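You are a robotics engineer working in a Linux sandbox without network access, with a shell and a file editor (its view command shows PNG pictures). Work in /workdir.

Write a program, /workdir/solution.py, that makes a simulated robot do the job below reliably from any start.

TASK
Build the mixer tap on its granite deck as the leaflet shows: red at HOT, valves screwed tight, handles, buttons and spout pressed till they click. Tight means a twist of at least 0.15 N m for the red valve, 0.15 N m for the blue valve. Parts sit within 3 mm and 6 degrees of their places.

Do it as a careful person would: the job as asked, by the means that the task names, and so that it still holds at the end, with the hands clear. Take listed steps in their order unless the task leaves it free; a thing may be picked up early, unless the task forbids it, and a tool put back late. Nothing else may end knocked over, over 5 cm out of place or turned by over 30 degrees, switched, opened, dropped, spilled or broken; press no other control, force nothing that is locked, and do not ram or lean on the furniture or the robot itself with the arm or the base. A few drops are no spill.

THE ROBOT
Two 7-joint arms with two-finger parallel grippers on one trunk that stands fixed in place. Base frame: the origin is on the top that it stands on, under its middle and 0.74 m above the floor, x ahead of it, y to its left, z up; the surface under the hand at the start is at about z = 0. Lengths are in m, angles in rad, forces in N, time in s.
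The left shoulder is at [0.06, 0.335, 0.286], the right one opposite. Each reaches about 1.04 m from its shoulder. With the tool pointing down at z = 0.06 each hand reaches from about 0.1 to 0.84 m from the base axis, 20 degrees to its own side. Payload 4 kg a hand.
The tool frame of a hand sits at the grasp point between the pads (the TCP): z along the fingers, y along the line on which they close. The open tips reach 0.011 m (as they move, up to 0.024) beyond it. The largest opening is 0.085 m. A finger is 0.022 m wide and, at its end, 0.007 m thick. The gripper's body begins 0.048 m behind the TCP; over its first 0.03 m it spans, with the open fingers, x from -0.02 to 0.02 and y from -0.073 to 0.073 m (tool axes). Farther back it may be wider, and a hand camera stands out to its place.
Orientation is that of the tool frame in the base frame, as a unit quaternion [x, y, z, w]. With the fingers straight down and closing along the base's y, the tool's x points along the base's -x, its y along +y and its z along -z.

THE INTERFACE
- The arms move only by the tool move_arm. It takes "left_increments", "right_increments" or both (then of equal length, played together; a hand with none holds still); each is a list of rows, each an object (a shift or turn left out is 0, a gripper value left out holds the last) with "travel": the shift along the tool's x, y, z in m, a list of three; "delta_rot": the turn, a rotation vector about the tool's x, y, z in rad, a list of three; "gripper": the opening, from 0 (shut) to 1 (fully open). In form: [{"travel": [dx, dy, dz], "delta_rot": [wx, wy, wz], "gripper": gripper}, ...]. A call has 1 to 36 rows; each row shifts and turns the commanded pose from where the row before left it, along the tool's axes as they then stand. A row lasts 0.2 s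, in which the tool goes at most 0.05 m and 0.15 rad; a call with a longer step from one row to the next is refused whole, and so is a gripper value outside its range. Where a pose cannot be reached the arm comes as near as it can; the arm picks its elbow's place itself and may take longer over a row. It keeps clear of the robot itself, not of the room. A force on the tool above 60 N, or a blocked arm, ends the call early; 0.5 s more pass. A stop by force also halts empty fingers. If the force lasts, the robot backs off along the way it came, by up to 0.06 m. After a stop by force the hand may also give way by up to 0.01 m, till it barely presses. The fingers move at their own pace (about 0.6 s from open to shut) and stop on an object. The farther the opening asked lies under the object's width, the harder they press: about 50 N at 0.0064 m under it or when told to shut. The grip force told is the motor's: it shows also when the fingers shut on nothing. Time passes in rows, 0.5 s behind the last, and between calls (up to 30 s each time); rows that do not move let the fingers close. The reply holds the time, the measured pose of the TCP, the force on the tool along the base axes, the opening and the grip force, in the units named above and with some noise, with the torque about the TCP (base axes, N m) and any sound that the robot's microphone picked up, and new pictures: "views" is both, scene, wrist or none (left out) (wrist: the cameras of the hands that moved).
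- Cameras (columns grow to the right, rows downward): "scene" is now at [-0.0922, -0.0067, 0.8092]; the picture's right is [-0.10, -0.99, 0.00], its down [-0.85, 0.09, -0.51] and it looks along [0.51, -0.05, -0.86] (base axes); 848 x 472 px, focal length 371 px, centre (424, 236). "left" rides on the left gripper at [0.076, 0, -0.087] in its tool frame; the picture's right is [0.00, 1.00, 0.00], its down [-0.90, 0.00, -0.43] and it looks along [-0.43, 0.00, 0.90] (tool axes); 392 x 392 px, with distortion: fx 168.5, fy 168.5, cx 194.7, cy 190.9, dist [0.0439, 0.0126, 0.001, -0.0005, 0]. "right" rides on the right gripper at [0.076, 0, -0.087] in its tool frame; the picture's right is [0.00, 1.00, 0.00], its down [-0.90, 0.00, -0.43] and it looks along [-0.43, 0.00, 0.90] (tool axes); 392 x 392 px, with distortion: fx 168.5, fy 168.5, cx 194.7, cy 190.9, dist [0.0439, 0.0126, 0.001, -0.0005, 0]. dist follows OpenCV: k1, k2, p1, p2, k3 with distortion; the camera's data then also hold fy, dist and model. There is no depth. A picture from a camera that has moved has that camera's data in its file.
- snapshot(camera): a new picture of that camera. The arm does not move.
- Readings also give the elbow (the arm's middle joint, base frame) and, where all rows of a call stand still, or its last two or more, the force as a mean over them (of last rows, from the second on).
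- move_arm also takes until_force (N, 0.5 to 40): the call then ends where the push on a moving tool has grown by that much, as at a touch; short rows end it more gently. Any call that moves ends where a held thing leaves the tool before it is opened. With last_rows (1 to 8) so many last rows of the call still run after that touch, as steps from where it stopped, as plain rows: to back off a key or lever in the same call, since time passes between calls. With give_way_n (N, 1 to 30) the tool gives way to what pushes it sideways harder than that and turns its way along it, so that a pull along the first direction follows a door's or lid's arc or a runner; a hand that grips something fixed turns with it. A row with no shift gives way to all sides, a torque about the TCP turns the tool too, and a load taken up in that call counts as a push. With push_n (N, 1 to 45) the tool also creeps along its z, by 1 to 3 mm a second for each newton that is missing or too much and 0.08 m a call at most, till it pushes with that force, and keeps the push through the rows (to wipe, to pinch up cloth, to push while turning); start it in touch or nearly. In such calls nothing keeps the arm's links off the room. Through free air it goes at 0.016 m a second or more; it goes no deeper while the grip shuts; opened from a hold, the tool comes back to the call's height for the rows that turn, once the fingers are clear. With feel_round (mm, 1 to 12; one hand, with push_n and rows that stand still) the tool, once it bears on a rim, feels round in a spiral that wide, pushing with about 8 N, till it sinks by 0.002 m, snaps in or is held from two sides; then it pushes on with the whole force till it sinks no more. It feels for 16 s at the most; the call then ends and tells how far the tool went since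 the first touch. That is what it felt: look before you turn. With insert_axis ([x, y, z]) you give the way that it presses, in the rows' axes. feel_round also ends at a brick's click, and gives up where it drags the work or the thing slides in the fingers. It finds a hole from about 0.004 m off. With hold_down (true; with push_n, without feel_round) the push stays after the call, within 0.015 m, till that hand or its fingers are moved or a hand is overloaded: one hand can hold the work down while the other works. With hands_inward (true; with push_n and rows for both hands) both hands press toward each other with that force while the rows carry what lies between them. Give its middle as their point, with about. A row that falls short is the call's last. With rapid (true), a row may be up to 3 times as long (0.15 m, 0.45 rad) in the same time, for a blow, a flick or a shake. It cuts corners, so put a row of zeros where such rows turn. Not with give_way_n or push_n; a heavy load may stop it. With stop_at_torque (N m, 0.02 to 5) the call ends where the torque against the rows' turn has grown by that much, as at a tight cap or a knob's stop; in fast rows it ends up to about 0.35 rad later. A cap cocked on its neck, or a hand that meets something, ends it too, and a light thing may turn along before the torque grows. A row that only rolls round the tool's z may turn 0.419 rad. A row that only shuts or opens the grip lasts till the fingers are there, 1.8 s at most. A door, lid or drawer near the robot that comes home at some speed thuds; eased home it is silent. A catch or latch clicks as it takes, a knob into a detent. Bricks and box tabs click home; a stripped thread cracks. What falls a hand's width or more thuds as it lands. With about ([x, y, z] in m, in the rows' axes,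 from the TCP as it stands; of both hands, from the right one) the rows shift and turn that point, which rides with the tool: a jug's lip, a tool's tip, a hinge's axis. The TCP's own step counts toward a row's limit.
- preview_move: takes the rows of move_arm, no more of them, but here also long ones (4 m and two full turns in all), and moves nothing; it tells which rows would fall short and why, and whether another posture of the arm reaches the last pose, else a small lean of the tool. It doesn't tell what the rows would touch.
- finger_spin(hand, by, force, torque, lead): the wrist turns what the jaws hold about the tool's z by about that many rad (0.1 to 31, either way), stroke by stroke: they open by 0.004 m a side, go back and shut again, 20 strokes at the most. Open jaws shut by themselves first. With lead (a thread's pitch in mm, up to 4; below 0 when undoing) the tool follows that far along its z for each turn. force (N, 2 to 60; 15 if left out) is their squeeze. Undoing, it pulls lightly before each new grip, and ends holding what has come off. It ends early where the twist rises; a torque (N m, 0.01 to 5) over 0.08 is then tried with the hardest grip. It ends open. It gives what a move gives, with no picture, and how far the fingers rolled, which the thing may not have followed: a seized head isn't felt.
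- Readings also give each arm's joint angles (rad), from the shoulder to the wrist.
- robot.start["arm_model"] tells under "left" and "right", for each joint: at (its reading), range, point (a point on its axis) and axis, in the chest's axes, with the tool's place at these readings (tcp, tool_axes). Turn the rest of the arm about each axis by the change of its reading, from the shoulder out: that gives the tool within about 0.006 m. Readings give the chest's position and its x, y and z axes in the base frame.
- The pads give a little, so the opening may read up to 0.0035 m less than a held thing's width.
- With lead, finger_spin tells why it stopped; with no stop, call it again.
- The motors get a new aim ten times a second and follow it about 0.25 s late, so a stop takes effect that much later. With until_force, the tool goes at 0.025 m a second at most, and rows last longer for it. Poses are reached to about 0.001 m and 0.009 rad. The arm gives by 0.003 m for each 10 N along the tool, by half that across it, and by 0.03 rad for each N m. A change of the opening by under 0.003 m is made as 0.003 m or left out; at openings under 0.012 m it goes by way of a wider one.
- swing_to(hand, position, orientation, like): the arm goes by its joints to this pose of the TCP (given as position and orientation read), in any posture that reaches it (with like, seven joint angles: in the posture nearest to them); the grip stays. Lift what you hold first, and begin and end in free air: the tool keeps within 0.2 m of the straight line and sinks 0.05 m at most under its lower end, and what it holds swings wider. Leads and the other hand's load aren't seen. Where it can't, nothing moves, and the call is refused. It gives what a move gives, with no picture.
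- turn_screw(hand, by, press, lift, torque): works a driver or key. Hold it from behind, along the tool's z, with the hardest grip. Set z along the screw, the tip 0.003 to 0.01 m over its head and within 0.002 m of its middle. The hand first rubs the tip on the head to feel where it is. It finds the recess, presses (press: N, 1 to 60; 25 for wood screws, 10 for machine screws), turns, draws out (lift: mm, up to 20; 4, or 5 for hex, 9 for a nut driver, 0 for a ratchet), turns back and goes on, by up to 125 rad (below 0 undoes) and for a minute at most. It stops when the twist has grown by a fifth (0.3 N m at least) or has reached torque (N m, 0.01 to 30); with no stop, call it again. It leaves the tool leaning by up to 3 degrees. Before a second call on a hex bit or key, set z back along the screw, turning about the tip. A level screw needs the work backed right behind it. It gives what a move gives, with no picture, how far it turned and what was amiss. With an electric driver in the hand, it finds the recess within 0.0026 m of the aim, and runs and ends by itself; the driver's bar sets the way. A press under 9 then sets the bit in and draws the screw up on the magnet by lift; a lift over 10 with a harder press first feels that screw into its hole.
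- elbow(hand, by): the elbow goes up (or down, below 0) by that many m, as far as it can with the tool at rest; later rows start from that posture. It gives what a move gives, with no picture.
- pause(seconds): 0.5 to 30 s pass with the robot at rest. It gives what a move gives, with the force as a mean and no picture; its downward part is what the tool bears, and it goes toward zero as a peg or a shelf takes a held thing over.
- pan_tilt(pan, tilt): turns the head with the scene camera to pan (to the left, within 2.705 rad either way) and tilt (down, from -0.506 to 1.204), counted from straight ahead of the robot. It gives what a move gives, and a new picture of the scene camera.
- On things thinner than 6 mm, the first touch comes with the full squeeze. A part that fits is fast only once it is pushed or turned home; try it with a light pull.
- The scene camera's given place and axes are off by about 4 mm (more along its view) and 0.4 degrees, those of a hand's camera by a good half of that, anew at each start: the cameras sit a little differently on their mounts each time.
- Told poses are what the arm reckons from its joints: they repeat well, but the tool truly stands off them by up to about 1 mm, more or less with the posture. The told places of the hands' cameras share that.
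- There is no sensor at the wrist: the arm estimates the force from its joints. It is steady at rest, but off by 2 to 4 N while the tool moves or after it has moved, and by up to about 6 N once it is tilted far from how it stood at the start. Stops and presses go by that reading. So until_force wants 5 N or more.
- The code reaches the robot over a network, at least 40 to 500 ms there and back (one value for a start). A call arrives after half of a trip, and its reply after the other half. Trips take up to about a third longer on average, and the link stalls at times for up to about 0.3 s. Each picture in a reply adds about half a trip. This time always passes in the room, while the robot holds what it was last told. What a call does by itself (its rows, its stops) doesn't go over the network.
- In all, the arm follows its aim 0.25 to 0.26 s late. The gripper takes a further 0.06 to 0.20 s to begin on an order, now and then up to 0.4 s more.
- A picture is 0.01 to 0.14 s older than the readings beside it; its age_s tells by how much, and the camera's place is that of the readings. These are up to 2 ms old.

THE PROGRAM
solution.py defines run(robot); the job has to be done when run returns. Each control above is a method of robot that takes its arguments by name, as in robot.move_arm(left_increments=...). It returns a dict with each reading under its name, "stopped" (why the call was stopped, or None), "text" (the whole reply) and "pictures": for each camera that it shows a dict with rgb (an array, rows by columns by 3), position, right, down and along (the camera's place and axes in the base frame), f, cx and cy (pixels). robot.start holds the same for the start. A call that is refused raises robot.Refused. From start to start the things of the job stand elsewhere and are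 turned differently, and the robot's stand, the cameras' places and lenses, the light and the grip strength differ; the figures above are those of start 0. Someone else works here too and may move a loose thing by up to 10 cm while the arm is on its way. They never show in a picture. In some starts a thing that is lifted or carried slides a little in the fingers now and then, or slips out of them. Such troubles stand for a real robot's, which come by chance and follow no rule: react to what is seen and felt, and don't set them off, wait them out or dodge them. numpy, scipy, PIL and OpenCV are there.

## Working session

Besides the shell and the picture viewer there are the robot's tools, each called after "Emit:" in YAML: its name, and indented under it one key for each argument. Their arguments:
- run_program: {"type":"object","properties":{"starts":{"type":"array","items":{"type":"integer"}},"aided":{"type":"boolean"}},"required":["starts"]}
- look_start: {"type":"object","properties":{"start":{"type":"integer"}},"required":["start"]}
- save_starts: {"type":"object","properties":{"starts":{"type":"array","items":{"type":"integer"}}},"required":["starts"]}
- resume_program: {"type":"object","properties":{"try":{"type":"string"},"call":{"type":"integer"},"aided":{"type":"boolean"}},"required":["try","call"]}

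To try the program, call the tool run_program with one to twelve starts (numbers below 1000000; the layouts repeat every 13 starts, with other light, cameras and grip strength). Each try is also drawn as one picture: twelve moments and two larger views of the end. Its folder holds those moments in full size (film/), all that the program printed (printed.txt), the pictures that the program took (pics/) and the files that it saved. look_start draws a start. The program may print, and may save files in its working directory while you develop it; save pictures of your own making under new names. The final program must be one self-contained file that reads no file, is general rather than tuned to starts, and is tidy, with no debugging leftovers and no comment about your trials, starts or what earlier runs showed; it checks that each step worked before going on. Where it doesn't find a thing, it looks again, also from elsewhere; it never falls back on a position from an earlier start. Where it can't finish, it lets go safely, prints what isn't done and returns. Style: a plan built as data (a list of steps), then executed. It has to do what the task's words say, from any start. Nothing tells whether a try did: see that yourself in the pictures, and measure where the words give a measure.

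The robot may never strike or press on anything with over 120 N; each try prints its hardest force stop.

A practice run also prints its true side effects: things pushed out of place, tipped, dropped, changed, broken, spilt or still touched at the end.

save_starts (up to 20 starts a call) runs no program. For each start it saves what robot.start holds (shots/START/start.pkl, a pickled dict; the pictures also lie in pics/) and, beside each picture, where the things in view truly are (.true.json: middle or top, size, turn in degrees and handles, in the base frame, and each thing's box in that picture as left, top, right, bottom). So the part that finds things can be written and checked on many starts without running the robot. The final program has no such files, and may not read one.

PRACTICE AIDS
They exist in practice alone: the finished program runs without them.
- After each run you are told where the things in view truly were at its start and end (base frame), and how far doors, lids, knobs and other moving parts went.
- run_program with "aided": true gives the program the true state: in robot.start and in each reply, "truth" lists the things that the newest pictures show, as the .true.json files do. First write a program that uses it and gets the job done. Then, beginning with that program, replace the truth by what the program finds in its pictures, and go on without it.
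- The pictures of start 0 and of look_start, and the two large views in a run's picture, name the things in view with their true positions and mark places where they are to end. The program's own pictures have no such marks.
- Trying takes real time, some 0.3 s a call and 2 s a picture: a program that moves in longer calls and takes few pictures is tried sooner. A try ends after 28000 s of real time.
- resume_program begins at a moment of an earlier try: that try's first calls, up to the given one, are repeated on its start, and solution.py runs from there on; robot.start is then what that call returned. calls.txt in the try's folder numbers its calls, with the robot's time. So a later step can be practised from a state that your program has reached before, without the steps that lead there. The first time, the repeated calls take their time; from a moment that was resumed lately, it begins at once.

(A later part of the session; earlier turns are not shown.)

```bash
cd /workdir; cat dev/c2b_stray.py dev/spy.py dev/c9_run.py dev/x6.py
```

```text
# ----------------------------------------------------------------------------------------------
# Parts that have fallen or been moved: their edges are tried in each pose that they may rest in
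# ----------------------------------------------------------------------------------------------

SIGHT_LEVEL = 0.018  # about how far the middle of a part lies over what it rests on
RISES = (0, 0.009, 0.019, 0.029, 0.039)  # it may rest on a mat or on other parts


@dataclass
class Body:
    """A part as a solid that may rest in any of several poses."""
    edges: list
    rests: list
    waist: float  # how far over its foot it is best gripped from the side
    lying: float = np.pi / 2  # the tilt at which it is laid down on the way from upside down to upright
    clear: float = 0.29  # the least score at which its edges count as seen

    def lowest(self, frame):
        """How low it reaches at `frame`."""
        eye = carry(inverse(frame), frame[:3, 3] - (0.01, 0.01, 1))
        return min(carry(frame, edge.seen_from(eye)[0])[:, 2].min() for edge in self.edges)


def rests(*tilts, spins=(0,)):
    """Turns that tilt a part by so many degrees toward all sides."""
    return [upright((0, 0, 0), yaw) @ pose(turn=(0, tilt, 0)) @ upright((0, 0, 0), spin)
            for tilt in np.radians(tilts) for spin in np.radians(spins)
            for yaw in np.linspace(0, 2 * np.pi, round(30 * np.sin(tilt)) or 1, endpoint=False)]


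SPOKES = heading(np.arange(4) * np.pi / 2)
VALVE_BODY = Body([Turned((0, 0), (8.5, 0), (8.5, 8), (13.3, 8), (13.3, 22.5), (10.7, 22.5), (10.7, 28), (3.5, 28),
                          (3.5, 56), (0, 56))], rests(0, 25, 65, 80, 95, 110), 0.018, clear=0.23)
BUTTON_BODY = Body([Turned((0, 0), (5.3, 0), (5.3, 5), (10.4, 5), (10.4, 14.5), (0, 15.5))], rests(0, 45, 90, 135, 180), 0.01)
BODIES = {
    RED_VALVE: VALVE_BODY, BLUE_VALVE: VALVE_BODY, RED_BUTTON: BUTTON_BODY, BLUE_BUTTON: BUTTON_BODY,
    ROSETTE: Body([Turned((15, 0), (26, 0), (26, 6), (23.5, 9.5), (15, 9.5))], rests(0, 16, 164, 180), 0.004, 1.3),
    SHROUD: Body([Turned((15.8, 0), (20.5, 0), (20.5, 24.5), (15, 29.5), (4.3, 29.5))], rests(0, 18, 90, 162, 180), 0.014),
    SLEEVE: Body([Turned((4, 0), (7.5, 0), (7.5, 15.5), (4, 15.5))], rests(0, 45, 90), 0.008, clear=0.36),
    HANDLE: Body([Turned((0, 20), (8.8, 0), (13.3, 0), (13.3, 32.5), (6, 32.5), (0, 26)),
                  Balls(SPOKES * 0.024 + 0.0265 * UP, 0.0042),
                  *(Tube(np.outer(np.linspace(0.015, 0.021, 5), spoke) + 0.0265 * UP, 0.0028) for spoke in SPOKES)],
                 rests(0, 15, 168, 180, spins=range(0, 90, 15)) + rests(67, 80, spins=[45]), 0.017, 1.3, 0.17),
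    COLLAR: Body([Turned((13.2, 0), (23.5, 0), (23.5, 4), (20.2, 8), (20.2, 29.5), (13.2, 29.5))],
                 rests(0, 18, 90, 160, 180), 0.021),
    BUSH: Body([Turned((13.4, 0), (18.5, 0), (18.5, 10), (13.4, 10))], rests(0, 20), 0.005),
    SPOUT: Body([SPOUT.marks, SPIGOT], rests(80, 95, spins=(90, -90)), 0.075),
}


def sketch(view, frame, edges, middle, step):
    """A filter that finds the edges of a part at `frame` on a level grid round `middle`, and their number."""
    eye = carry(inverse(frame), view.eye)
    points, across, _ = map(np.vstack, zip(*(edge.seen_from(eye) for edge in edges)))
    here, ahead = (on_level(view.eye, carry(frame, each) - view.eye, middle[2]) - middle
                   for each in (points, points + np.cross(across, eye - points) / 100))
    cells = np.round(here[:, :2] / step).astype(int)
    size = abs(cells).max(0)
    kernel = np.zeros(2 * size + 1, complex)
    np.add.at(kernel, tuple((size - cells).T), -(unit(ahead - here) @ (1, -1j, 0)) ** 2)
    return kernel, len(cells)


def resting_guesses(views, spot, kind, step=0.001):
    """For each pose that a part may rest in, its best places near a spot: on the level of the spot or risen over it."""
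    body, middle = BODIES[kind], spot + SIGHT_LEVEL * UP
    points = grid(pose(middle), *[0.05 + kind.height / 2] * 2, step)
    fields = [edge_field(view, points, None)[0] for view in views]
    slants = [(middle - view.eye)[:2] / (middle - view.eye)[2] / step for view in views]
    for turn in body.rests:
        frame = shifted(turn, spot - (*carry(turn, kind.middle)[:2], body.lowest(turn)))
        kernels, counts = zip(*(sketch(view, frame, body.edges, middle, step) for view in views))
        fits = [blur(fftconvolve(field, kernel, "same").real, 1) for field, kernel in zip(fields, kernels)]
        scores = np.array([sum(np.roll(fit, np.round(rise * slant).astype(int), (0, 1)) for fit, slant in zip(fits, slants))
                           for rise in RISES]) / sum(counts)
        places = np.dstack([points[..., :2] - middle[:2], np.take(RISES, scores.argmax(0))])
        for place, score in peaks(places, scores.max(0), 3, 0.035):
            nearness = 1 / (1 + (norm(place[:2]) / (0.05 + kind.height)) ** 2)
            yield Part(kind, shifted(frame, place), score * nearness * np.mean(counts) ** 0.3)


def find_resting(views, spot, kind, taken):
    """The likeliest pose of a part that rests near a spot, away from the points that other things take up."""
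    body = BODIES[kind]
    for _ in range(2):
        guesses = sorted((guess for guess in resting_guesses(views, spot, kind)
                          if norm(taken - guess.middle, axis=1).min() > 0.016), key=lambda part: -part.score)
        if not guesses:
            return None
        spot = np.append(guesses[0].middle[:2], spot[2])
    level = [guess for guess in guesses[14:] if abs(guess.frame[2, 2]) > 0.999]
    rated = []
    for guess in guesses[:14] + level[:4]:
        tips = 0.12 * (abs(guess.frame[2, 2]) < 0.999)
        spread = (0.002, 0.002, 0.003, tips, tips, 0.1 if kind.marks else 0)
        frame = fit_edges(views, guess.frame, body.edges, spread, (0.003, 0.002, 0.0012)).frame
        counts = [sum(len(edge.seen_from(carry(inverse(frame), view.eye))[0]) for view in views) for edge in body.edges]
        score = np.average([edge_scores(views, frame[None], edge, 0.0008)[0] for edge in body.edges], weights=counts)
        part = Part(kind, frame, score)
        part.score *= stands_out(views, part)
        rated.append((part.score * np.sqrt(sum(counts)) * (1 - tips / 3), part))
    return max(rated, key=lambda pair: pair[0])[1]


def hidden(eye, points, columns):
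    """Whether one of the columns stands in the line of sight to each point, or right behind it."""
    blocked = False
    for z in np.arange(points[..., 2].min() - 0.01, min(eye[2] - 0.03, 0.2), 0.015):
        passed = on_level(eye, points.reshape(-1, 3) - eye, z)[:, None, :2]
        tall = columns[columns[:, 2] > z - 0.008]
        blocked |= (norm(passed - tall[:, :2], axis=2) < tall[:, 3] + 0.003).any(1)
    return blocked.reshape(points.shape[:-1])


def warmth(colours):
    return np.log(np.maximum(colours[..., 0], 0) + 12) - np.log(np.maximum(colours[..., 2], 0) + 12)


def off_brown(view, points):
    """How much colder, and how much warmer, than the bench and the mats a view is at points (each up to 1)."""
    colours, seen = view.sample(points)
    warm = warmth(colours) - np.percentile(warmth(blur(view.rgb, 2)[20:210:4, ::4]), 70)
    return ramp(warm, -0.09, -0.19), ramp(warm, 0.2, 0.4), seen


def stands_out(views, part):
    """Whether the views show something else than the bench or a mat at a part's waist."""
    points = carry(part.frame, circle(0.3 * part.kind.width, BODIES[part.kind].waist).points)[None]
    return np.median([np.mean(np.add(*off_brown(view, points)[:2])) for view in views]) > 0.35


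def odd_spots(views, area, half, columns, size, step=0.003):
    """Places on the bench where something of about a size stands out."""
    points = grid(raised_to(area, SIGHT_LEVEL), *half, step)
    total = count = 0
    for view in views:
        cold, warm, seen = off_brown(view, points)
        floor = cv2.dilate(cv2.erode(np.uint8((cold > 0.1) | ~seen), np.ones((23, 23))), np.ones((27, 27)))
        seen &= (floor == 0) & ~hidden(view.eye, points, columns)
        total, count = total + seen * (cold + warm), count + seen
    odd = total / np.maximum(count, 1)
    around = blur(odd, 0.025 / step) / (blur(np.float32(count > 0), 0.025 / step) + 0.01)
    spots = peaks(points, blur(odd, size / 3 / step) - around, 4, 0.045)
    return [point * (1, 1, 0) for point, score in spots if score > 0.22]


def new_spots(before, view, columns):
    """Places on the bench and the mats that were bare in one view of the head and no longer are in another."""
    (points, old, was_seen), (_, colours, seen) = (from_above(each, SIGHT_LEVEL) for each in (before, view))
    old, warm = blur(warmth(old), 0.7), blur(warmth(colours), 0.7)
    wood = np.percentile(old[seen], 90)
    bare = cv2.erode(np.uint8(was_seen & (old > 0.5 * wood)), np.ones((3, 3))) > 0
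    change = blur(seen * bare * ramp(abs(warm - old) / wood, 0.25, 0.6), 1.5)
    spots = np.array([point for point, score in peaks(points, change, 10, 0.05) if score > 0.2]).reshape(-1, 3)
    return [spot * (1, 1, 0) for spot in spots if not hidden(view.eye, spot[None], columns)[0]]


def on_mat(point, mats, margin=0.0):
    return any((abs(carry(inverse(mat), point)[:2]) < np.add(MAT_HALF, margin)).all() for mat in mats)


def bare_spots(view, mats):
    """Places on the bench and the mats that the head's view shows to be clear, each with the radius that is."""
    points, colours, seen = from_above(view, MAT_TOP / 2)
    shades = blur(np.log(colours), 0.7)
    rough = np.hypot(*np.gradient(shades, axis=(0, 1))).max(2)
    near = np.min([norm(points - mat[:3, 3], axis=2) for mat in mats], 0) < 0.3
    brown = warmth(colours) > 0.45 * np.percentile(warmth(colours)[near & seen], 80)
    brink = cv2.dilate(cv2.erode(np.uint8(~brown), np.ones((25, 25))), np.ones((41, 41))) > 0
    room = distance_transform_edt(seen & near & brown & ~brink & (rough < 0.06)) * BENCH_STEP
    return [(np.append(point[:2], MAT_TOP * on_mat(point, mats)), radius)
            for point, radius in peaks(points, room, 24, 0.06) if radius > 0.018]


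# ================================ development only ================================
import pickle, os, glob, time, traceback
np.set_printoptions(precision=1, suppress=True, linewidth=200)
SKIP = ('hardest press', 'stops so far', 'left_', 'right_', 't:', 'chest', 'head pan', 'left joints', 'right joints', 'truth')


class Spy:
    def __init__(self, robot):
        self._robot, self.start, self.Refused = robot, robot.start, robot.Refused
        self.log, self.n, self.tag, self.last = [], 0, '', dict(robot.start)
        self.trace = open('trace.txt', 'w')

    def note(self, *a):
        print(*a, file=self.trace, flush=True)

    def __getattr__(self, name):
        f = getattr(self._robot, name)

        def call(**kw):
            r = f(**kw)
            self.n += 1
            if name == 'preview_move':
                if 'every row' not in r['text']:
                    self.note('preview', r['text'][:150])
                return r
            self.last.update(r)
            h = kw.get('hand') or ('left' if 'left_increments' in kw else 'right')
            rows = kw.get(h + '_increments', [])
            opts = {k: v for k, v in kw.items() if not k.endswith('increments') and k not in ('hand', 'views', 'like', 'position', 'orientation', 'insert_axis', 'lead', 'by')}
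            g = [round(x['gripper'] * 85, 1) for x in rows if 'gripper' in x]
            L = self.last
            R = Rotation.from_quat(L[h + '_orientation']).as_matrix()
            extra = [l for l in r['text'].split('\n') if l.strip() and not l.startswith(SKIP)]
            extra = [e.split('; the commanded pose')[0].replace('the force on the tool changed by as much as was asked', 'FORCE')[:140] for e in extra]
            self.note(self.n, L['t'], h[0].upper(), name if name != 'move_arm' else len(rows), opts or '', g or '', np.array(L[h + '_position']) * 1000,
                      'yaw', round(np.degrees(yaw_of(R)), 1), 'tilt', R[:2, 2] * 1000, 'F', L[h + '_ft_force'], 'T', L[h + '_wrist_torque'], 'w', L[h + '_grip_width'], L[h + '_finger_force'],
                      'J7', round(L[h + '_joint angles'][6], 1), f'pic{len(self.log)}' if r.get('pictures') else '', '\n      >> ' + ' | '.join(extra) if extra else '')
            for cam, pic in (r.get('pictures') or {}).items():
                self.log.append(dict(tag=self.tag, cam=cam, pic=pic, n=self.n, read={k: v for k, v in self.last.items() if k not in ('pictures', 'arm_model', 'text')}))
            return r
        return call

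    def dump(self):
        pickle.dump(self.log, open('log.pkl', 'wb'))


def note(*a):
    SPY.note(*a)


def mm(x):
    return np.round(np.asarray(x) * 1000, 1)


def show(frame):
    return f"{mm(frame[:3, 3])} r{mm(turn_of(frame))}"


def truth_note(job, kind, frame):
    T = [t for t in SPY.last.get('truth') or [] if t['name'].endswith(kind.name)]
    if not T:
        return ''
    mid = carry(frame, (0.042 if kind is SPOUT else 0, 0, kind.height / 2))
    t = min(T, key=lambda t: norm(np.array(t['centre']) - mid))
    return f"TRUE {mm((np.array(t['centre']) - mid) @ frame[:3, :3])} yaw {round(np.degrees(wrap(np.radians(t['yaw'] - 90) - yaw_of(frame), np.pi / 2)))} tilt {t['tilt']}"


NAMES = {k: v for k, v in globals().items() if isinstance(v, Kind)}
NAMES.update({f'step{i}': s for i, s in enumerate(PLAN)})


class Saver(pickle.Pickler):
    def persistent_id(self, o):
        if isinstance(o, Spy):
            return 'robot'
        if isinstance(o, dict) and 'pictures' in o and 'text' in o:
            return 'reply'
        if isinstance(o, (Kind, Step)):
            return next(k for k, v in NAMES.items() if v is o)
        if isinstance(o, (Job, Hand, Part, Load)) and False:
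            return None


def flat(job):
    d = dict(job.__dict__)
    d['hands'] = [dict(h.__dict__) for h in job.hands]
    d['hand'] = None if job.hand is None else job.hand.side
    d['loose'] = [dict(p.__dict__) for p in job.loose]
    return d


def state_key(r):
    return np.array(list(r['left_position']) + list(r['right_position']) + [r['t'] * 1e-3])


def save_state(job):
    os.makedirs('/workdir/state', exist_ok=True)
    name = f'/workdir/state/{os.path.basename(os.getcwd())}_{SPY.n}'
    np.save(name + '.npy', state_key(SPY.last))
    with open(name + '.pkl', 'wb') as f:
        Saver(f).dump((SPY.n, flat(job)))
    note('SAVED at call', SPY.n)


def load_state(robot):
    key = state_key(robot.start)
    name = min(glob.glob('/workdir/state/*.npy'), key=lambda f: norm(np.load(f) - key))
    u = pickle.Unpickler(open(name[:-4] + '.pkl', 'rb'))
    u.persistent_load = lambda k: robot if k == 'robot' else robot.start if k == 'reply' else NAMES[k]
    robot.n, d = u.load()
    print('resumed', name, norm(np.load(name) - key))
    job = Job.__new__(Job)
    job.__dict__.update(Job(robot).__dict__ if robot.start.get('pictures', {}).keys() >= {'left', 'right'} else {})
    job.__dict__.update(d)
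    job.hands = []
    for h in d['hands']:
        hand = Hand.__new__(Hand)
        hand.__dict__.update(h)
        hand.read(robot.start)
        job.hands.append(hand)
    job.hand = next((h for h in job.hands if h.side == d['hand']), None)
    job.loose = [Part(**p) for p in d['loose']]
    return job


def run(robot):
    global SPY
    robot = SPY = Spy(robot)
    try:
        if robot.start['t'] > 0:
            job = load_state(robot)
        else:
            job = Job(robot)
            job.prepare()
        if 'experiment' in globals():
            return experiment(job)
        for step in PLAN[len(job.done):UNTIL]:
            save_state(job)
            robot.tag = step.kind.name
            note('=====', step)
            job.carry_out(step)
        save_state(job)
        job.use(None)
    except Exception:
        note(traceback.format_exc())
        print(traceback.format_exc()[-300:])
    finally:
        robot.dump()


# artificial slips inside the real job
CHANCE = {'valve': 0.5, 'shroud': 0.25, 'sleeve': 0.3, 'handle': 0.4, 'button': 0.3, 'collar': 0.3, 'rosette': 0.1, 'bush': 0.1, 'plate': 0.0, 'spout': 0.0}
_fetch, _hover = Job.fetch, Job.hover
DROPPED = set()


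def fetch(self, step):
    turn = _fetch(self, step)
    rng = np.random.default_rng([int(abs(self.mats[0][0, 3]) * 1e5), PLAN.index(step), SEED, int(self.robot.start['pictures']['scene']['f'] * 100) if self.robot.start['t'] == 0 else 0])
    if step not in DROPPED and rng.random() < CHANCE[step.kind.name.split()[-1]]:
        DROPPED.add(step)
        hand = self.hand
        over = step.frame(self.deck, step.entry + HOVER, turn) @ inverse(self.load.held)
        rows = rows_along([hand.aim, *hand.route(over, self.outline(), self.columns())], 0.045)
        k = int(rng.integers(0, min(7, len(rows) - 1)))
        rows = rows[:k + 3]
        rows[k] = {**rows[k], 'gripper': (step.kind.width + 0.006) / FULL_WIDTH}
        hand.play(rows)
        hand.aim = hand.tool
        hand.grip(0)
        note('dropped', k)
        SPY.skip = True
    return turn


def hover(self, step, turn):
    if getattr(SPY, '__dict__').pop('skip', False):
        self.hand.look()
        return self.holds()
    return _hover(self, step, turn)


Job.fetch, Job.hover = fetch, hover
SEED = 1
```

```bash
cd /workdir; cat dev/c1_vision.py
```

```text
import itertools
from contextlib import suppress
from dataclasses import dataclass

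import cv2
import numpy as np
from scipy.ndimage import distance_transform_edt, gaussian_filter1d
from scipy.optimize import least_squares
from scipy.signal import fftconvolve
from scipy.spatial.transform import Rotation

# ----------------------------------------------------------------------------------------------
# Poses: 4 x 4 matrices, lengths in m
# ----------------------------------------------------------------------------------------------

UP = np.array([0.0, 0.0, 1.0])
DOWNWARD = np.diag([-1.0, 1.0, -1.0, 1.0])


def pose(position=(0, 0, 0), turn=(0, 0, 0)):
    matrix = np.eye(4)
    matrix[:3, :3] = Rotation.from_rotvec(turn).as_matrix()
    matrix[:3, 3] = position
    return matrix


def upright(position, yaw=0.0):
    return pose(position, yaw * UP)


def tool_down(position, yaw):
    """The tool with its fingers down and its camera looking along the heading `yaw`."""
    return upright(position, yaw) @ DOWNWARD


def shifted(frame, shift):
    return pose(shift) @ frame


def raised_to(frame, z):
    return shifted(frame, (z - frame[2, 3]) * UP)


def carry(frame, points):
    return np.asarray(points) @ frame[:3, :3].T + frame[:3, 3]


def turn_of(frame):
    return Rotation.from_matrix(frame[:3, :3]).as_rotvec()


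def yaw_of(frame):
    return np.arctan2(-frame[0, 1], frame[1, 1])


def tilt_of(frame):
    return np.arccos(np.clip(frame[2, 2], -1, 1))


def wrap(angle, period=2 * np.pi):
    return (angle + period / 2) % period - period / 2


def heading(angle):
    return np.stack([np.cos(angle), np.sin(angle), 0 * angle], -1)


def unit(vectors):
    return vectors / np.maximum(norm(vectors, axis=-1, keepdims=True), 1e-12)


inverse = np.linalg.inv
norm = np.linalg.norm

# ----------------------------------------------------------------------------------------------
# Pictures
# ----------------------------------------------------------------------------------------------

GREY = np.array([1, 1, 1]) / 3
BRASS = np.array([0.45, 0.25, -0.8])
RED = np.array([1.0, -1.0, 0.0])
BLUE = np.array([-1.0, 0.0, 1.0])
CLEAR_BELOW = 0.12  # the gripper shows farther than this under the optical axis of a hand's camera


def camera_frame(picture):
    frame = pose(picture["position"])
    axes = np.stack([picture["right"], picture["down"], picture["along"]], 1)
    frame[:3, :3] = Rotation.from_matrix(axes).as_matrix()
    return frame


class View:
    """A picture, the pose of its camera and, for a hand's camera, that of the tool."""

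    def __init__(self, picture, frame, tool=None, clear_below=CLEAR_BELOW):
        self.picture, self.frame, self.tool, self.clear_below = picture, frame, tool, clear_below
        self.eye = frame[:3, 3]
        self.rgb = np.asarray(picture["rgb"], np.float32)

    def with_mount(self, mount):
        return View(self.picture, self.tool @ mount, self.tool)

    def moved(self, change):
        return View(self.picture, change @ self.frame, change @ self.tool)

    def whole(self):
        """The view with what lies between and beside the fingers."""
        return View(self.picture, self.frame, self.tool, 0.7)

    def project(self, points):
        lens = self.picture
        local = (points - self.eye) @ self.frame[:3, :3]
        depth = np.maximum(local[..., 2], 1e-3)
        x, y = local[..., 0] / depth, local[..., 1] / depth
        k1, k2, p1, p2, k3 = lens.get("dist", np.zeros(5))
        r2 = np.minimum(x * x + y * y, 4.0)
        gain = 1 + r2 * (k1 + r2 * (k2 + r2 * k3))
        across = x * gain + 2 * p1 * x * y + p2 * (r2 + 2 * x * x)
        down = y * gain + p1 * (r2 + 2 * y * y) + 2 * p2 * x * y
        return np.stack([lens["f"] * across + lens["cx"], lens.get("fy", lens["f"]) * down + lens["cy"]], -1)

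    def sample(self, points):
        """The colours at a 2-d array of points, and whether each point is in sight."""
        pixels = self.project(points).astype(np.float32)
        column, row = pixels[..., 0], pixels[..., 1]
        rows, columns = self.rgb.shape[:2]
        if self.tool is not None:
            rows = min(rows, self.picture["cy"] + self.clear_below * self.picture["f"])
        seen = (column > 2) & (column < columns - 3) & (row > 2) & (row < rows - 3)
        return cv2.remap(self.rgb, column, row, cv2.INTER_CUBIC, borderMode=cv2.BORDER_REPLICATE), seen


def grid(frame, half_x, half_y, step):
    """Points on the x-y plane of a frame; rows run along x."""
    xs, ys = (step * np.arange(-round(half / step), round(half / step) + 1) for half in (half_x, half_y))
    x, y = np.meshgrid(xs, ys, indexing="ij")
    return carry(frame, np.stack([x, y, 0 * x], -1))


def blur(image, sigma):
    return cv2.GaussianBlur(image, (0, 0), sigma)


def ramp(values, low, high):
    return np.clip((values - low) / (high - low), 0, 1).astype(np.float32)


# ----------------------------------------------------------------------------------------------
# Fitting a shape's edges to pictures
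# ----------------------------------------------------------------------------------------------

@dataclass
class Edge:
    """Points of an edge in the part's frame and the way across it.

    Where a wall of height `wall` hangs under the edge and faces the camera, the wall's foot is what is seen.
    `tint` is the mix of colours that rises across the edge; without it any change of colour counts.
    """
    points: np.ndarray
    across: np.ndarray
    tint: np.ndarray = None
    wall: float = 0.0

    def seen_from(self, eye):
        """The points, the way across, and the normals of the planes of sight through the edge."""
        facing = np.sum(self.across * (eye - self.points), -1, keepdims=True) > 0
        points = self.points - facing * self.wall * UP
        normals = np.cross(np.cross(self.across, UP), points - eye)
        return points, self.across, normals / np.sum(normals * self.across, -1, keepdims=True)


@dataclass
class Tube:
    """Points on the middle line of a tube; its two outlines are what is seen."""
    points: np.ndarray
    radius: float
    tint: np.ndarray = None

    def seen_from(self, eye):
        along = unit(np.gradient(self.points, axis=0))
        side = np.cross(along, eye - self.points)
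        lift = self.radius / norm(side, axis=-1, keepdims=True)
        side = unit(side)
        toward, side = np.cross(side, along) * lift, side * np.sqrt(np.maximum(1 - lift ** 2, 0))
        across = np.concatenate([toward + side, toward - side], -2)
        return np.vstack([self.points] * 2) + self.radius * across, across, across


@dataclass
class Balls:
    middles: np.ndarray
    radius: float
    tint = None

    def seen_from(self, eye):
        sight = unit(eye.ravel() - self.middles)
        side = unit(np.cross(sight, UP))
        across = np.vstack([x * side + y * np.cross(sight, side) for x, y, _ in heading(np.arange(16) * np.pi / 8)])
        return np.tile(self.middles, (16, 1)) + self.radius * across, across, across


class Turned:
    """The creases and outlines of a shape turned on a lathe, as far as it doesn't hide them itself."""
    tint = None

    def __init__(self, *profile):
        """The profile is a line of (radius, z), in mm, that runs up the outside."""
        solid = cv2.fillPoly(np.zeros((240, 110), np.uint8), [np.int32(np.multiply(profile, 4))], 1)
        self.solid = cv2.erode(solid, np.ones((3, 3)))
        profile = np.divide(profile, 1000)
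        self.points = np.vstack([circle(radius, z).points for radius, z in profile if radius])
        self.walls = np.array([(radius, z) for (radius, low), (upper, high) in zip(profile, profile[1:])
                               if radius == upper for z in np.arange(low + 0.001, high, 0.0015)])

    def seen_from(self, eye):
        eye, (radii, heights) = eye.ravel(), np.vstack([self.walls] * 2).T
        aside = np.arccos(np.minimum(radii / norm(eye[:2]), 1)) * np.repeat((1, -1), len(self.walls))
        outlines = heading(np.arctan2(eye[1], eye[0]) + aside) * radii[:, None] + np.outer(heights, UP)
        points = np.vstack([self.points, outlines])
        along = np.vstack([np.cross(UP, self.points), 0 * outlines + UP])
        rays = points[:, None] + unit(eye - points)[:, None] * np.geomspace(0.0015, 0.05, 24)[:, None]
        cells = np.float32([norm(rays[..., :2], axis=2), rays[..., 2]]) * 4000
        in_sight = ~cv2.remap(self.solid, *cells, cv2.INTER_NEAREST).any(1)
        across = unit(np.cross(along, eye - points))[in_sight]
        return points[in_sight], across, across


def circle(radius, z=0.0, tint=None, wall=0.0, y=0.0):
    across = heading(np.linspace(0, 2 * np.pi, 48, endpoint=False))
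    return Edge(across * radius + (0, y, z), across, tint, wall)


def repeated(points, across, count):
    """An edge made of `count` copies of a piece, turned evenly about z."""
    turns = [upright((0, 0, 0), 2 * np.pi * i / count) for i in range(count)]
    return Edge(*(np.vstack([carry(turn, piece) for turn in turns]) for piece in (points, across)))


def measure_edge(view, frame, edge, reach):
    """How far the strongest change in the picture lies across an edge of a part at `frame`.

    Gives those gaps, how they follow a small move of the frame, and the number of points in sight.
    """
    points, across, normals = edge.seen_from(carry(inverse(frame), view.eye))
    step = 1e-4
    offsets = step * np.arange(-round(reach / step) - 6, round(reach / step) + 7)
    colours, seen = view.sample(carry(frame, points[:, None] + across[:, None] * offsets[:, None]))
    slope = gaussian_filter1d(colours, 3, axis=1, order=1, mode="nearest")[:, 6:-6] * 10
    strength = norm(slope, axis=2) / np.sqrt(3) if edge.tint is None else np.maximum(slope @ edge.tint, 0)
    best, seen = strength.argmax(1), seen.all(1)
    found = seen & (best > 0) & (best < strength.shape[1] - 1) & (strength.max(1) > 2.0)
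    return offsets[6:-6][best[found]], np.hstack([normals, np.cross(points, normals)])[found], seen.sum()


@dataclass
class Fit:
    frame: np.ndarray
    support: float  # share of the edges' points in sight that lie on an edge in the pictures
    sigma: np.ndarray


def fit_edges(views, frame, edges, spread, reaches=(0.002, 0.0012, 0.0008)):
    """Move `frame` so that the edges lie on those in the views.

    `spread` is how far off it may be: x, y, z and the turns about them, in its own axes.
    """
    spread = np.maximum(np.asarray(spread, float), 1e-7)
    spread = np.concatenate([spread, np.full(len(edges), 2e-4)])  # blur makes each edge seem to swell
    state = np.zeros(len(spread))
    for reach in reaches:
        for _ in range(2):
            current = frame @ pose(state[:3], state[3:6])
            slopes, gaps, total = [np.zeros((0, len(spread)))], [np.zeros(0)], 0
            for view in views:
                for index, edge in enumerate(edges):
                    gap, slope, in_sight = measure_edge(view, current, edge, reach)
                    total += in_sight
                    swell = np.zeros((len(gap), len(edges)))
                    swell[:, index] = 1
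                    slopes.append(np.hstack([slope, swell]))
                    gaps.append(gap - state[6 + index])
            slope, gap = np.vstack(slopes), np.concatenate(gaps)
            change = np.zeros(len(spread))
            for scale in (reach, reach / 2, 3e-4, 2.5e-4, 2.5e-4):
                weight = 1 / (1 + ((gap - slope @ change) / scale) ** 2) / 6e-4 ** 2
                normal = slope.T @ (slope * weight[:, None]) + np.diag(spread ** -2)
                change = np.linalg.solve(normal, slope.T @ (gap * weight) - state / spread ** 2)
            state += change
    support = np.sum(abs(gap - slope @ change) < 4e-4) / max(total, 30)
    return Fit(frame @ pose(state[:3], state[3:6]), support, np.sqrt(np.diag(inverse(normal)))[:6])


def ring_scores(views, frame, half, edges, step=0.00075):
    """Places on the x-y plane of `frame`, and how well level edges fit the views there (up to 1)."""
    scores = 0
    for edge in edges:
        points = grid(shifted(frame, edge.points[0, 2] * UP), *half, step)
        fields, sights = zip(*(edge_field(view, points, edge.tint) for view in views))
        field = np.sum(fields, 0) / np.maximum(np.sum(sights, 0), min(len(views), 1.5))
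        cells = np.round(edge.points[:, :2] / step).astype(int)
        size = abs(cells).max()
        kernel = np.zeros((2 * size + 1, 2 * size + 1), complex)
        np.add.at(kernel, tuple((size - cells).T), (edge.across @ (1, -1j, 0)) ** (2 if edge.tint is None else 1))
        scores = scores + fftconvolve(field, kernel, "same").real / len(cells) / len(edges)
    return grid(frame, *half, step), scores


def edge_scores(views, frames, edge, slack):
    """For each of a stack of frames: how clearly the views show an edge there, within `slack` (up to 1)."""
    turns, places = frames[:, :3, :3], frames[:, None, :3, 3]
    total = count = 0
    for view in views:
        eyes = (view.eye - places) @ turns
        points, across, _ = edge.seen_from(eyes)
        along = unit(np.cross(across, eyes - points))
        around = [(points + slack * way) @ turns.transpose(0, 2, 1) + places for way in (across, along, -across, -along)]
        colours, seen = map(np.array, zip(*map(view.sample, around)))
        shades, seen = np.sqrt(np.maximum(colours, 0)), seen.all(0)
        over, beside = np.mean((shades[:2] - shades[2:]) ** 2, -1)
        total += np.sum(seen * (over - beside) / (over + beside + 0.3), 1)
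        count += seen.sum(1)
    return total / np.maximum(count, min(len(views), 2) * seen.shape[1])


def best_turn(views, frame, edge, period, slack=0.0012):
    """The frame turned about its z so that the edge fits the views best, and how well it does."""
    yaws = np.arange(0, period, slack / norm(edge.points[:, :2], axis=1).max())
    frames = np.array([frame @ upright((0, 0, 0), yaw) for yaw in yaws])
    scores = edge_scores(views, frames, edge, slack)
    return frames[scores.argmax()], scores.max()


def edge_field(view, points, tint):
    """The way across the edges at a grid of points, as complex numbers that are long where an edge is clear."""
    colours, seen = view.sample(points)
    shades = blur(np.sqrt(np.maximum(colours, 0)), 0.8)
    if tint is None:
        slope = np.gradient(shades, axis=0) + 1j * np.gradient(shades, axis=1)
        return seen * np.mean(slope ** 2, 2) / (np.mean(abs(slope) ** 2, 2) + 0.1 ** 2), seen
    slope = np.gradient(shades @ tint, axis=0) + 1j * np.gradient(shades @ tint, axis=1)
    return seen * slope / np.hypot(abs(slope), 0.15), seen


def peaks(points, scores, count, apart=0.012):
    """The best places, each with its score."""
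    scores = scores.copy()
    for _ in range(count):
        best = np.unravel_index(scores.argmax(), scores.shape)
        yield points[best], scores[best]
        scores[norm(points - points[best], axis=-1) < apart] = -1


# ----------------------------------------------------------------------------------------------
# The deck. Its frame lies on the granite under the middle stub: x to the labels, y to COLD.
# ----------------------------------------------------------------------------------------------

DECK_TOP = 0.073
DECK_HALF = (0.08, 0.14)
SOCKETS = {"hot": -0.09, "middle": 0.0, "cold": 0.09}
GRAIN_STEP = 0.0006


def grain(view, deck):
    """The granite's speckle as a view shows it, from above; NaN where it is out of sight."""
    colours, seen = view.sample(grid(deck, *DECK_HALF, GRAIN_STEP))
    grey = np.log(np.maximum(colours.mean(2), 0) + 10)
    return np.where(seen, blur(grey, 1.2) - blur(grey, 5), np.nan).astype(np.float32)


def match_grain(first, second, reach, half=16, stride=18):
    """Pairs of points in the deck's frame at which two speckle pictures are alike."""
    pairs = []
    searched = np.pad(np.nan_to_num(second), reach)
    for row in range(half, first.shape[0] - half, stride):
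        for column in range(half, first.shape[1] - half, stride):
            window = np.s_[row - half:row + half + 1, column - half:column + half + 1]
            if np.isnan(first[window]).any() or np.isnan(second[window]).any():
                continue
            around = searched[row - half:row + half + 2 * reach + 1, column - half:column + half + 2 * reach + 1]
            score = cv2.matchTemplate(around, first[window], cv2.TM_CCOEFF_NORMED)
            i, j = np.unravel_index(score.argmax(), score.shape)
            if score[i, j] > 0.7 and 0 < i < 2 * reach and 0 < j < 2 * reach:
                shift = (i - reach + vertex(*score[i - 1:i + 2, j]), j - reach + vertex(*score[i, j - 1:j + 2]))
                pairs.append([(row, column, 0), (row + shift[0], column + shift[1], 0)])
    middle = (first.shape[0] // 2, first.shape[1] // 2, 0)
    pairs = (np.reshape(pairs, (-1, 2, 3)) - middle) * GRAIN_STEP
    return pairs[:, 0], pairs[:, 1]


def vertex(before, peak, after):
    return 0.5 * (before - after) / min(before - 2 * peak + after, -1e-9)


def on_level(eye, rays, z):
    return eye + rays * ((z - eye[2]) / rays[:, 2])[:, None]


def calibrate(views, mount, deck):
    """The camera's pose on the tool, and the deck's height, at which all views of the granite agree."""
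    state = np.zeros(7)
    for reach in (16, 4, 3):
        level = shifted(deck, state[6] * UP)
        views = [view.with_mount(mount @ pose(state[:3], state[3:6])) for view in views]
        grains = [grain(view, level) for view in views]
        pairs = []
        for i, first in enumerate(views):
            for j, second in enumerate(views[:i]):
                here, there = match_grain(grains[i], grains[j], reach, stride=24)
                pairs.append([(view.tool, carry(inverse(view.frame) @ level, points))
                              for view, points in ((first, here), (second, there))])

        def misses(trial):
            camera = mount @ pose(trial[:3], trial[3:6])

            def hits(tool, rays):
                frame = tool @ camera
                return on_level(frame[:3, 3], rays @ frame[:3, :3].T, deck[2, 3] + trial[6])[:, :2]

            return np.concatenate([(hits(*a) - hits(*b)).ravel() for a, b in pairs] + [trial * 0.02]) * 1000

        state = least_squares(misses, state, loss="soft_l1", f_scale=0.2, x_scale=1e-3).x
    left = abs(misses(state))
    if len(left) < 300 or np.median(left) > 0.4:
        return None
    return mount @ pose(state[:3], state[3:6]), shifted(deck, state[6] * UP)


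def register(view, deck, speckle, within=0.006):
    """Where the deck stands in a view, from a guess that is about right; None if the speckle doesn't match."""
    for reach in (round(within / GRAIN_STEP), 3):
        known, seen = match_grain(speckle, grain(view, deck), reach)
        if len(known) < 8:
            return None
        eye = carry(inverse(deck), view.eye)

        def misses(trial):
            hits = on_level(eye, seen - eye, trial[2])
            return (carry(upright(trial[:3], trial[3]), known) - hits)[:, :2].ravel() * 1000

        start = np.append(np.median(seen - known, 0), 0)
        state = least_squares(misses, start, loss="cauchy", f_scale=0.25, x_scale=1e-3).x
        if np.sum(norm(misses(state).reshape(-1, 2), axis=1) < 0.6) < max(8, len(known) / 2):
            return None
        deck = deck @ upright(state[:3], state[3])
    return deck


def mosaic(views, deck):
    layers = np.ma.masked_invalid([grain(view, deck) for view in views])
    return np.ma.median(layers, axis=0).filled(np.nan).astype(np.float32)


def socket_edges():
    sizes = [(0.0145, 0.0265, y) if y else (0.0125, 0.0495, y) for y in SOCKETS.values()]
    return [circle(radius, height, -BRASS, height, y) for radius, height, y in sizes]


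def find_sockets(views, deck):
    """The deck's frame from the mouths of its outer sockets, looked for near where they should be."""
    mouths = []
    for y in (SOCKETS["hot"], SOCKETS["cold"]):
        rims = [circle(0.0145, 0.0265, -BRASS), circle(0.009, 0.0265, BRASS)]
        points, scores = ring_scores(views, deck @ pose((0, y, 0)), (0.045, 0.045), rims)
        mouths.append(next(peaks(points, scores, 1))[0])
    x, y, _ = mouths[1] - mouths[0]
    return upright(np.mean(mouths, 0), np.arctan2(-x, y))


def map_deck(views, deck):
    """The deck's frame, set on its brass sockets, and the granite's speckle in that frame."""
    deck = find_sockets(views, deck)
    speckle = mosaic(views, deck)
    found = [(view, register(view, deck, speckle)) for view in views]
    views = [view.moved(deck @ inverse(seen)) for view, seen in found if seen is not None]
    fit = fit_edges(views, deck, socket_edges(), (0.003, 0.003, 0, 0, 0, 0.03), (0.003, 0.002, 0.0012))
    return fit, mosaic(views, fit.frame)
```

```bash
cd /workdir; ls runs | tail -30; grep -h "^plan" runs/02[3-7]*/trace.txt | awk '{print $NF}' | sort -n | head -30 | tr '\n' ' '; echo; grep -h "^plan" runs/02[3-7]*/trace.txt | awk '{print $4}' | sort -n | tail -40 | tr '\n' ' '; cat dev/tr.sh dev/rec.sh dev/off.py
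```

```text
020_start7
020_start8
020_start9
021_start10
021_start11
021_start3
021_start8
022_start1
022_start2
022_start5
022_start7
022_start9
023_start1
023_start2
023_start5
023_start9
024_start13
024_start14
024_start15
024_start18
024_start20
024_start21
024_start23
024_start24
025_start18
026_start21
027_start26
027_start28
027_start31
027_start37
-14.9 -13.6 -13.2 -7.6 -7.4 -7.4 -7.4 -7.3 -7.2 -7.1 -7.1 -7.1 -6.8 -5.4 -3.7 -2.5 -1.2 -0.1 0.2 0.7 1.2 1.9 2.8 3.8 3.8 4.5 4.5 4.6 4.6 4.7 
1.93 2.01 2.08 2.17 2.32 4.02 4.34 6.07 6.23 7.03 7.03 7.07 7.22 7.3 7.36 7.83 7.84 7.92 8.14 8.18 8.6 8.77 8.78 9.2 9.2 9.23 9.29 9.34 9.39 13.14 13.16 13.24 13.29 13.32 13.38 13.48 13.51 13.65 14.81 15.78 #!/bin/bash
# tr.sh run from-regex [lines] [width]
sed -n "/$2/,\$p" runs/$1/trace.txt | sed -e 's/  */ /g; s/ J7 [-0-9.]*//; s/ T \[[^]]*\]//; s/ tilt \[[^]]*\]//; s/array//g; s/np.float64//g; s/np.float32//g; s/until_force/uf/' | grep -v "SAVED\|stopped in row.*FORCE$" | cut -c1-${4:-150} | head -${3:-40}
#!/bin/bash
# rec.sh run-prefix [width] [max lines per start]
for f in runs/$1*/trace.txt; do echo "#### $f $(grep -c snap $f) snaps"; awk '/^=====/{d=0; h=$2 $3} /^dropped|held thing left/{d=1; printf "\n%s:", h} /^(SETBACK|.*Error)/{d=1; s=$0; sub(/SETBACK /,"",s); if (s!~/slipped out/) printf " !%s", substr(s,1,32); next} d&&/^study/{n=split($0,a,/[(,]/); gsub(/np.float(64|32)/,""); match($0,/\(\(?-?[0-9.]+\)?, [0-9]+/); printf " s%s", substr($0,RSTART,RLENGTH); if (match($0,/TRUE \[[^]]*\] yaw -?[0-9]+ tilt [0-9]+/)) printf "%s", substr($0,RSTART+4,RLENGTH-4)} d&&/^spots/{printf " A"} d&&/^plan/{printf " P(%s c%s l%s,%s t%s)", substr($2,1,1),$4,$6,$7,$10} /limit at 60/{printf " 60N!"} END{print ""}' $f | sed -e 's/  */ /g; s/\[ /[/g; s/\.[0-9]\?\([] ]\)/\1/g; s/ yaw -\?[0-9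]* tilt /t/g; s/s((\?0\(\.[0-9]*\))\?, /s\1@/g' | cut -c1-${2:-420} | head -${3:-30}; done
# offline job: from off import *; job = offline('023_start2_59')
import sys, pickle, time
exec(''.join(open('/workdir/dev/'+f).read() for f in ('c1_vision.py','c2_parts.py','c1b_scene.py','c2b_stray.py','c3_hand.py','c4_job.py')))
np.set_printoptions(precision=2, suppress=True, linewidth=200)
def note(*a): print(*a)
def mm(x): return np.round(np.asarray(x)*1000,1)
def show(frame): return f"{mm(frame[:3, 3])} r{mm(turn_of(frame))}"
def truth_note(*a): return ''
NAMES = {k: v for k, v in globals().items() if isinstance(v, Kind)}
NAMES.update({f'step{i}': s for i, s in enumerate(PLAN)})
def offline(name):
    u = pickle.Unpickler(open(f'/workdir/state/{name}.pkl', 'rb'))
    u.persistent_load = lambda k: None if k in ('robot', 'reply') else NAMES[k]
    n, d = u.load()
    job = Job.__new__(Job); job.last_seen = {}; job.felt = []
    job.__dict__.update(d); job.hands = []
    for h in d['hands']:
        hand = Hand.__new__(Hand); hand.__dict__.update(h); job.hands.append(hand)
    job.hand = next((h for h in job.hands if h.side == d['hand']), None)
    job.loose = [Part(**p) for p in d['loose']]
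    return job
def toolf(l):
    h=l['cam']; return pose(l['read'][h+'_position'],Rotation.from_quat(l['read'][h+'_orientation']).as_rotvec())
def mkview(l,mount=None):
    T=toolf(l); return View(l['pic'],camera_frame(l['pic']) if mount is None else T@mount,T)
```

```bash
cd /workdir; for f in runs/024*/trace.txt; do echo "## $f"; awk '/^=====/{h=$2" "$3} /^plan/{if ($4>1.0 || $NF<3) print h, $2, $4, "lean",$6,$7,"room",$NF}' $f | tr '\n' ';'; echo; done
```

```text
## runs/024_start13/trace.txt

## runs/024_start14/trace.txt

## runs/024_start15/trace.txt

## runs/024_start18/trace.txt

## runs/024_start20/trace.txt
cover plate left 1.23 lean 0.25 0.25 room 22.3;
## runs/024_start21/trace.txt

## runs/024_start23/trace.txt

## runs/024_start24/trace.txt
spout (middle) left 1.8 lean -0.0 0.16 room 173.9;spout (middle) left 2.17 lean -0.01 0.25 room 183.9;
```

```bash
cd /workdir; for f in runs/02[47]*/trace.txt; do echo "## $f"; awk '/^===== red valve/{exit} /^===== cover/{d=1} d&&/^(plan|foot|felt|proud|seen|touched|pressed|SETBACK|truth)/{printf "%s; ", $0} d&&/held thing left/{printf "SLIP; "}' $f | sed 's/  */ /g; s/to tilt[^;]*;/;/' | cut -c1-600; echo; done
```

```text
## runs/024_start13/trace.txt
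plan right cost 0.27 lean 0.0 0.0 ; truth TRUE [-0.6 0.2 0.5] yaw 0 tilt 0; foot 0.5; proud 0.5; seen 0.44; 

## runs/024_start14/trace.txt
plan right cost 0.25 lean 0.0 0.0 ; truth TRUE [-0.7 0.4 0.3] yaw 0 tilt 0; foot 26.0; felt -0.4; proud -0.4; seen 0.4; 

## runs/024_start15/trace.txt
plan right cost 0.02 lean 0.0 0.0 ; truth TRUE [-0.9 -0.9 0.2] yaw 0 tilt 0; foot -0.6; proud -0.6; seen 0.43; 

## runs/024_start18/trace.txt
plan right cost 0.08 lean 0.0 0.0 ; truth TRUE [0.1 0.7 0.5] yaw 0 tilt 0; foot 4.1; proud 4.1; seen 0.4; touched -0.6; pressed -0.6; touched -0.9; pressed -0.4; 

## runs/024_start20/trace.txt
plan left cost 1.23 lean 0.25 0.25 ; truth TRUE [0.1 0.2 0. ] yaw 1 tilt 0; foot 25.3; felt -2.1; proud -2.1; seen 0.48; 

## runs/024_start21/trace.txt
plan right cost 0.08 lean 0.0 0.0 ; truth TRUE [-0.4 0.1 0.2] yaw 0 tilt 0; foot 49.5; felt 25.2; foot 25.5; felt 11.9; proud 11.9; seen 0.24; touched 20.1; pressed 19.4; touched 3.7; pressed 3.7; touched 19.3; pressed 19.3; touched 3.4; pressed 3.4; touched 19.3; pressed 5.0; touched -1.6; pressed -1.6; touched -1.8; pressed -1.5; touched -1.7; pressed -1.7; SETBACK it does not lie down; touched -1.8; pressed -1.5; touched -1.7; pressed -1.7; 

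## runs/024_start23/trace.txt
plan right cost 0.08 lean 0.0 0.0 ; truth TRUE [-0.5 -1. 0.2] yaw 0 tilt 0; foot -0.2; proud -0.2; seen 0.46; 

## runs/024_start24/trace.txt
plan right cost 0.26 lean 0.0 0.0 ; truth TRUE [-0.4 0.4 0.8] yaw 0 tilt 0; SETBACK it slipped in the fingers; SLIP; plan right cost 0.26 lean 0.0 0.0 to tilt 0 [ 483.3 -128.4 72.7] room 15.7; truth TRUE [-0.1 -0.3 0.8] yaw 0 tilt 0; foot 50.2; felt 26.0; foot 0.2; proud 0.2; seen 0.4; 

## runs/027_start26/trace.txt
plan right cost 0.27 lean 0.0 0.0 ; truth TRUE [-0.4 -0.8 0.4] yaw 0 tilt 0; foot 17.1; proud 17.1; seen 0.28; touched 8.9; pressed 8.9; touched 25.5; pressed 25.5; touched 8.9; pressed 9.1; touched 25.5; pressed 26.0; touched 8.9; pressed 8.7; touched 25.6; pressed 25.9; SETBACK it does not lie down; touched 9.2; pressed 9.4; touched 25.8; pressed 25.8; touched 9.4; pressed 9.2; touched 25.8; pressed 25.6; touched 9.2; pressed 9.0; touched 25.8; pressed 25.5; SETBACK it does not lie down; touched 9.2; pressed 9.1; touched 25.8; pressed 25.7; touched 9.2; pressed 9.0; touched 25.6; pressed 25.

## runs/027_start28/trace.txt
plan right cost 0.02 lean 0.0 -0.0 ; truth TRUE [-0.5 -0.6 0. ] yaw 0 tilt 0; foot 50.2; felt 49.7; foot -0.1; proud -0.1; seen 0.4; 

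## runs/027_start31/trace.txt
plan right cost 0.08 lean 0.0 0.0 ; truth TRUE [0.1 0.2 0.1] yaw 0 tilt 0; foot 49.0; felt -0.9; proud -0.9; seen 0.49; 

## runs/027_start37/trace.txt
plan right cost 0.26 lean 0.0 0.0 ; truth TRUE [-0.1 0.5 0.3] yaw -1 tilt 0; foot 25.8; felt -0.4; proud -0.4; seen 0.47; 
```

```bash
cd /workdir; dev/rec.sh 027 330 12
```

```text
#### runs/027_start26/trace.txt 0 snaps
 !it does not lie down !it does not lie down !it does not lie down
redvalve: s.16@113 [48 -89 -112]t90 A s.29@93 [-1 0 0]t90 P(r c13.32 l-0.48,-0.43 t90) !the fingers met something on the s.27@97 [-2 0 0]t90 P(r c13.38 l-0.48,-0.38 t90) !the fingers met something on the s.27@95 [-1 0 0]t90 P(r c13.29 l-0.48,-0.41 t90) !the fingers met something on the s.27@89 [0 0 -0]t90 P(r c7.03 l-0.48,0.87 t
#### runs/027_start28/trace.txt 5 snaps

redvalve: s.14@107 [33 -78 -94]t90 A s.3@93 [-0 0 -0]t90 P(r c2.08 l-0.59,0.83 t0) s.56@0 [0 -0 -1]t0 P(r c0.04 l0.0,-0 t0)
rosette(hot): s.0@0 [-64 57 -0]t0 A s.59@0 [0 -0 -1]t0 P(r c0 l0.0,-0 t0)
crosshandle: s.3@171 [-0 -0 -0]t170 P(r c14.81 l-0.68,0.81 t75) s.28@65 [0 -0 0]t66 P(r c1.93 l0.83,-0.16 t0) s.23@0 [0 -0 0]t0 P(r c0.32 l0.0,-0 t0)
crosshandle: s.34@0 [-0 -0 0]t0 P(r c0.23 l0.0,-0 t0)
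bluebutton: s.0@124 A s.77@180 P(l c6.07 l0.83,-0.56 t90) s.53@91 [-0 -0 -0]t90 P(l c1.36 l0.75,-0.67 t0) s.75@0 [0 -0 0]t0 P(l c0.18 l0.0,0 t0) !the fingers did not close on it s.65@0 [0 -0 -0]t0 P(r c0.02 l0.0,-0 t0)
#### runs/027_start31/trace.txt 0 snaps

bluevalve: s.56@0 [0 0 -0]t0 P(r c0.07 l0.0,0 t0)
sleeve(hot): s.0@106 [34 15 -88]t0 A s.85@0 [-0 -0 0]t0 P(l c0 l0.0,-0 t0)
sleeve(cold): s.85@0 [-0 -0 -0]t0 P(l c0.12 l0.0,-0 t0)
crosshandle: s.0@65 [108 41 57]t0 A A s.09@65 [24 -160 306]t0 s.09@75 [52 -88 294]t0 A A A A s.12@78 [37 -16 -212]t67 s.11@79 [94 8 -177 ]t67 s.11@180 [-5 -181 68]t67 s.12@168 [216 -145 40]t67 s.09@11 [-68 190 -151]t67 s.14@84 [150 99 -134]t0 A s.09@80 [-253 -337 260 ]t67 s.0@83 [-251 -298 269]t67 A s.15@76 [51 -81 388 ]t67 A s.
#### runs/027_start37/trace.txt 1 snaps

shroud(hot): s.58@22 [-0 0 -0]t22 P(r c1.23 l-0.13,-0.49 t0) s.56@0 [0 -0 -0]t0 P(r c0.54 l0.0,0 t0)
sleeve(cold): s.86@0 [0 0 -0]t0 P(r c0.21 l0.0,0 t0)
crosshandle: s.37@0 [0 0 0]t0 P(r c0.31 l0.0,0 t0)
crosshandle: s.0@87 A s.36@180 !no hand can carry the cross hand s.34@180 !no hand can carry the cross hand s.37@180 !no hand can carry the cross hand s.34@180 !no hand can carry the cross hand s.36@180 !no hand can carry the cross hand s.31@180 !no hand can carry the cross hand s.34@180 !no hand can carry the cross hand s.33@18
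```

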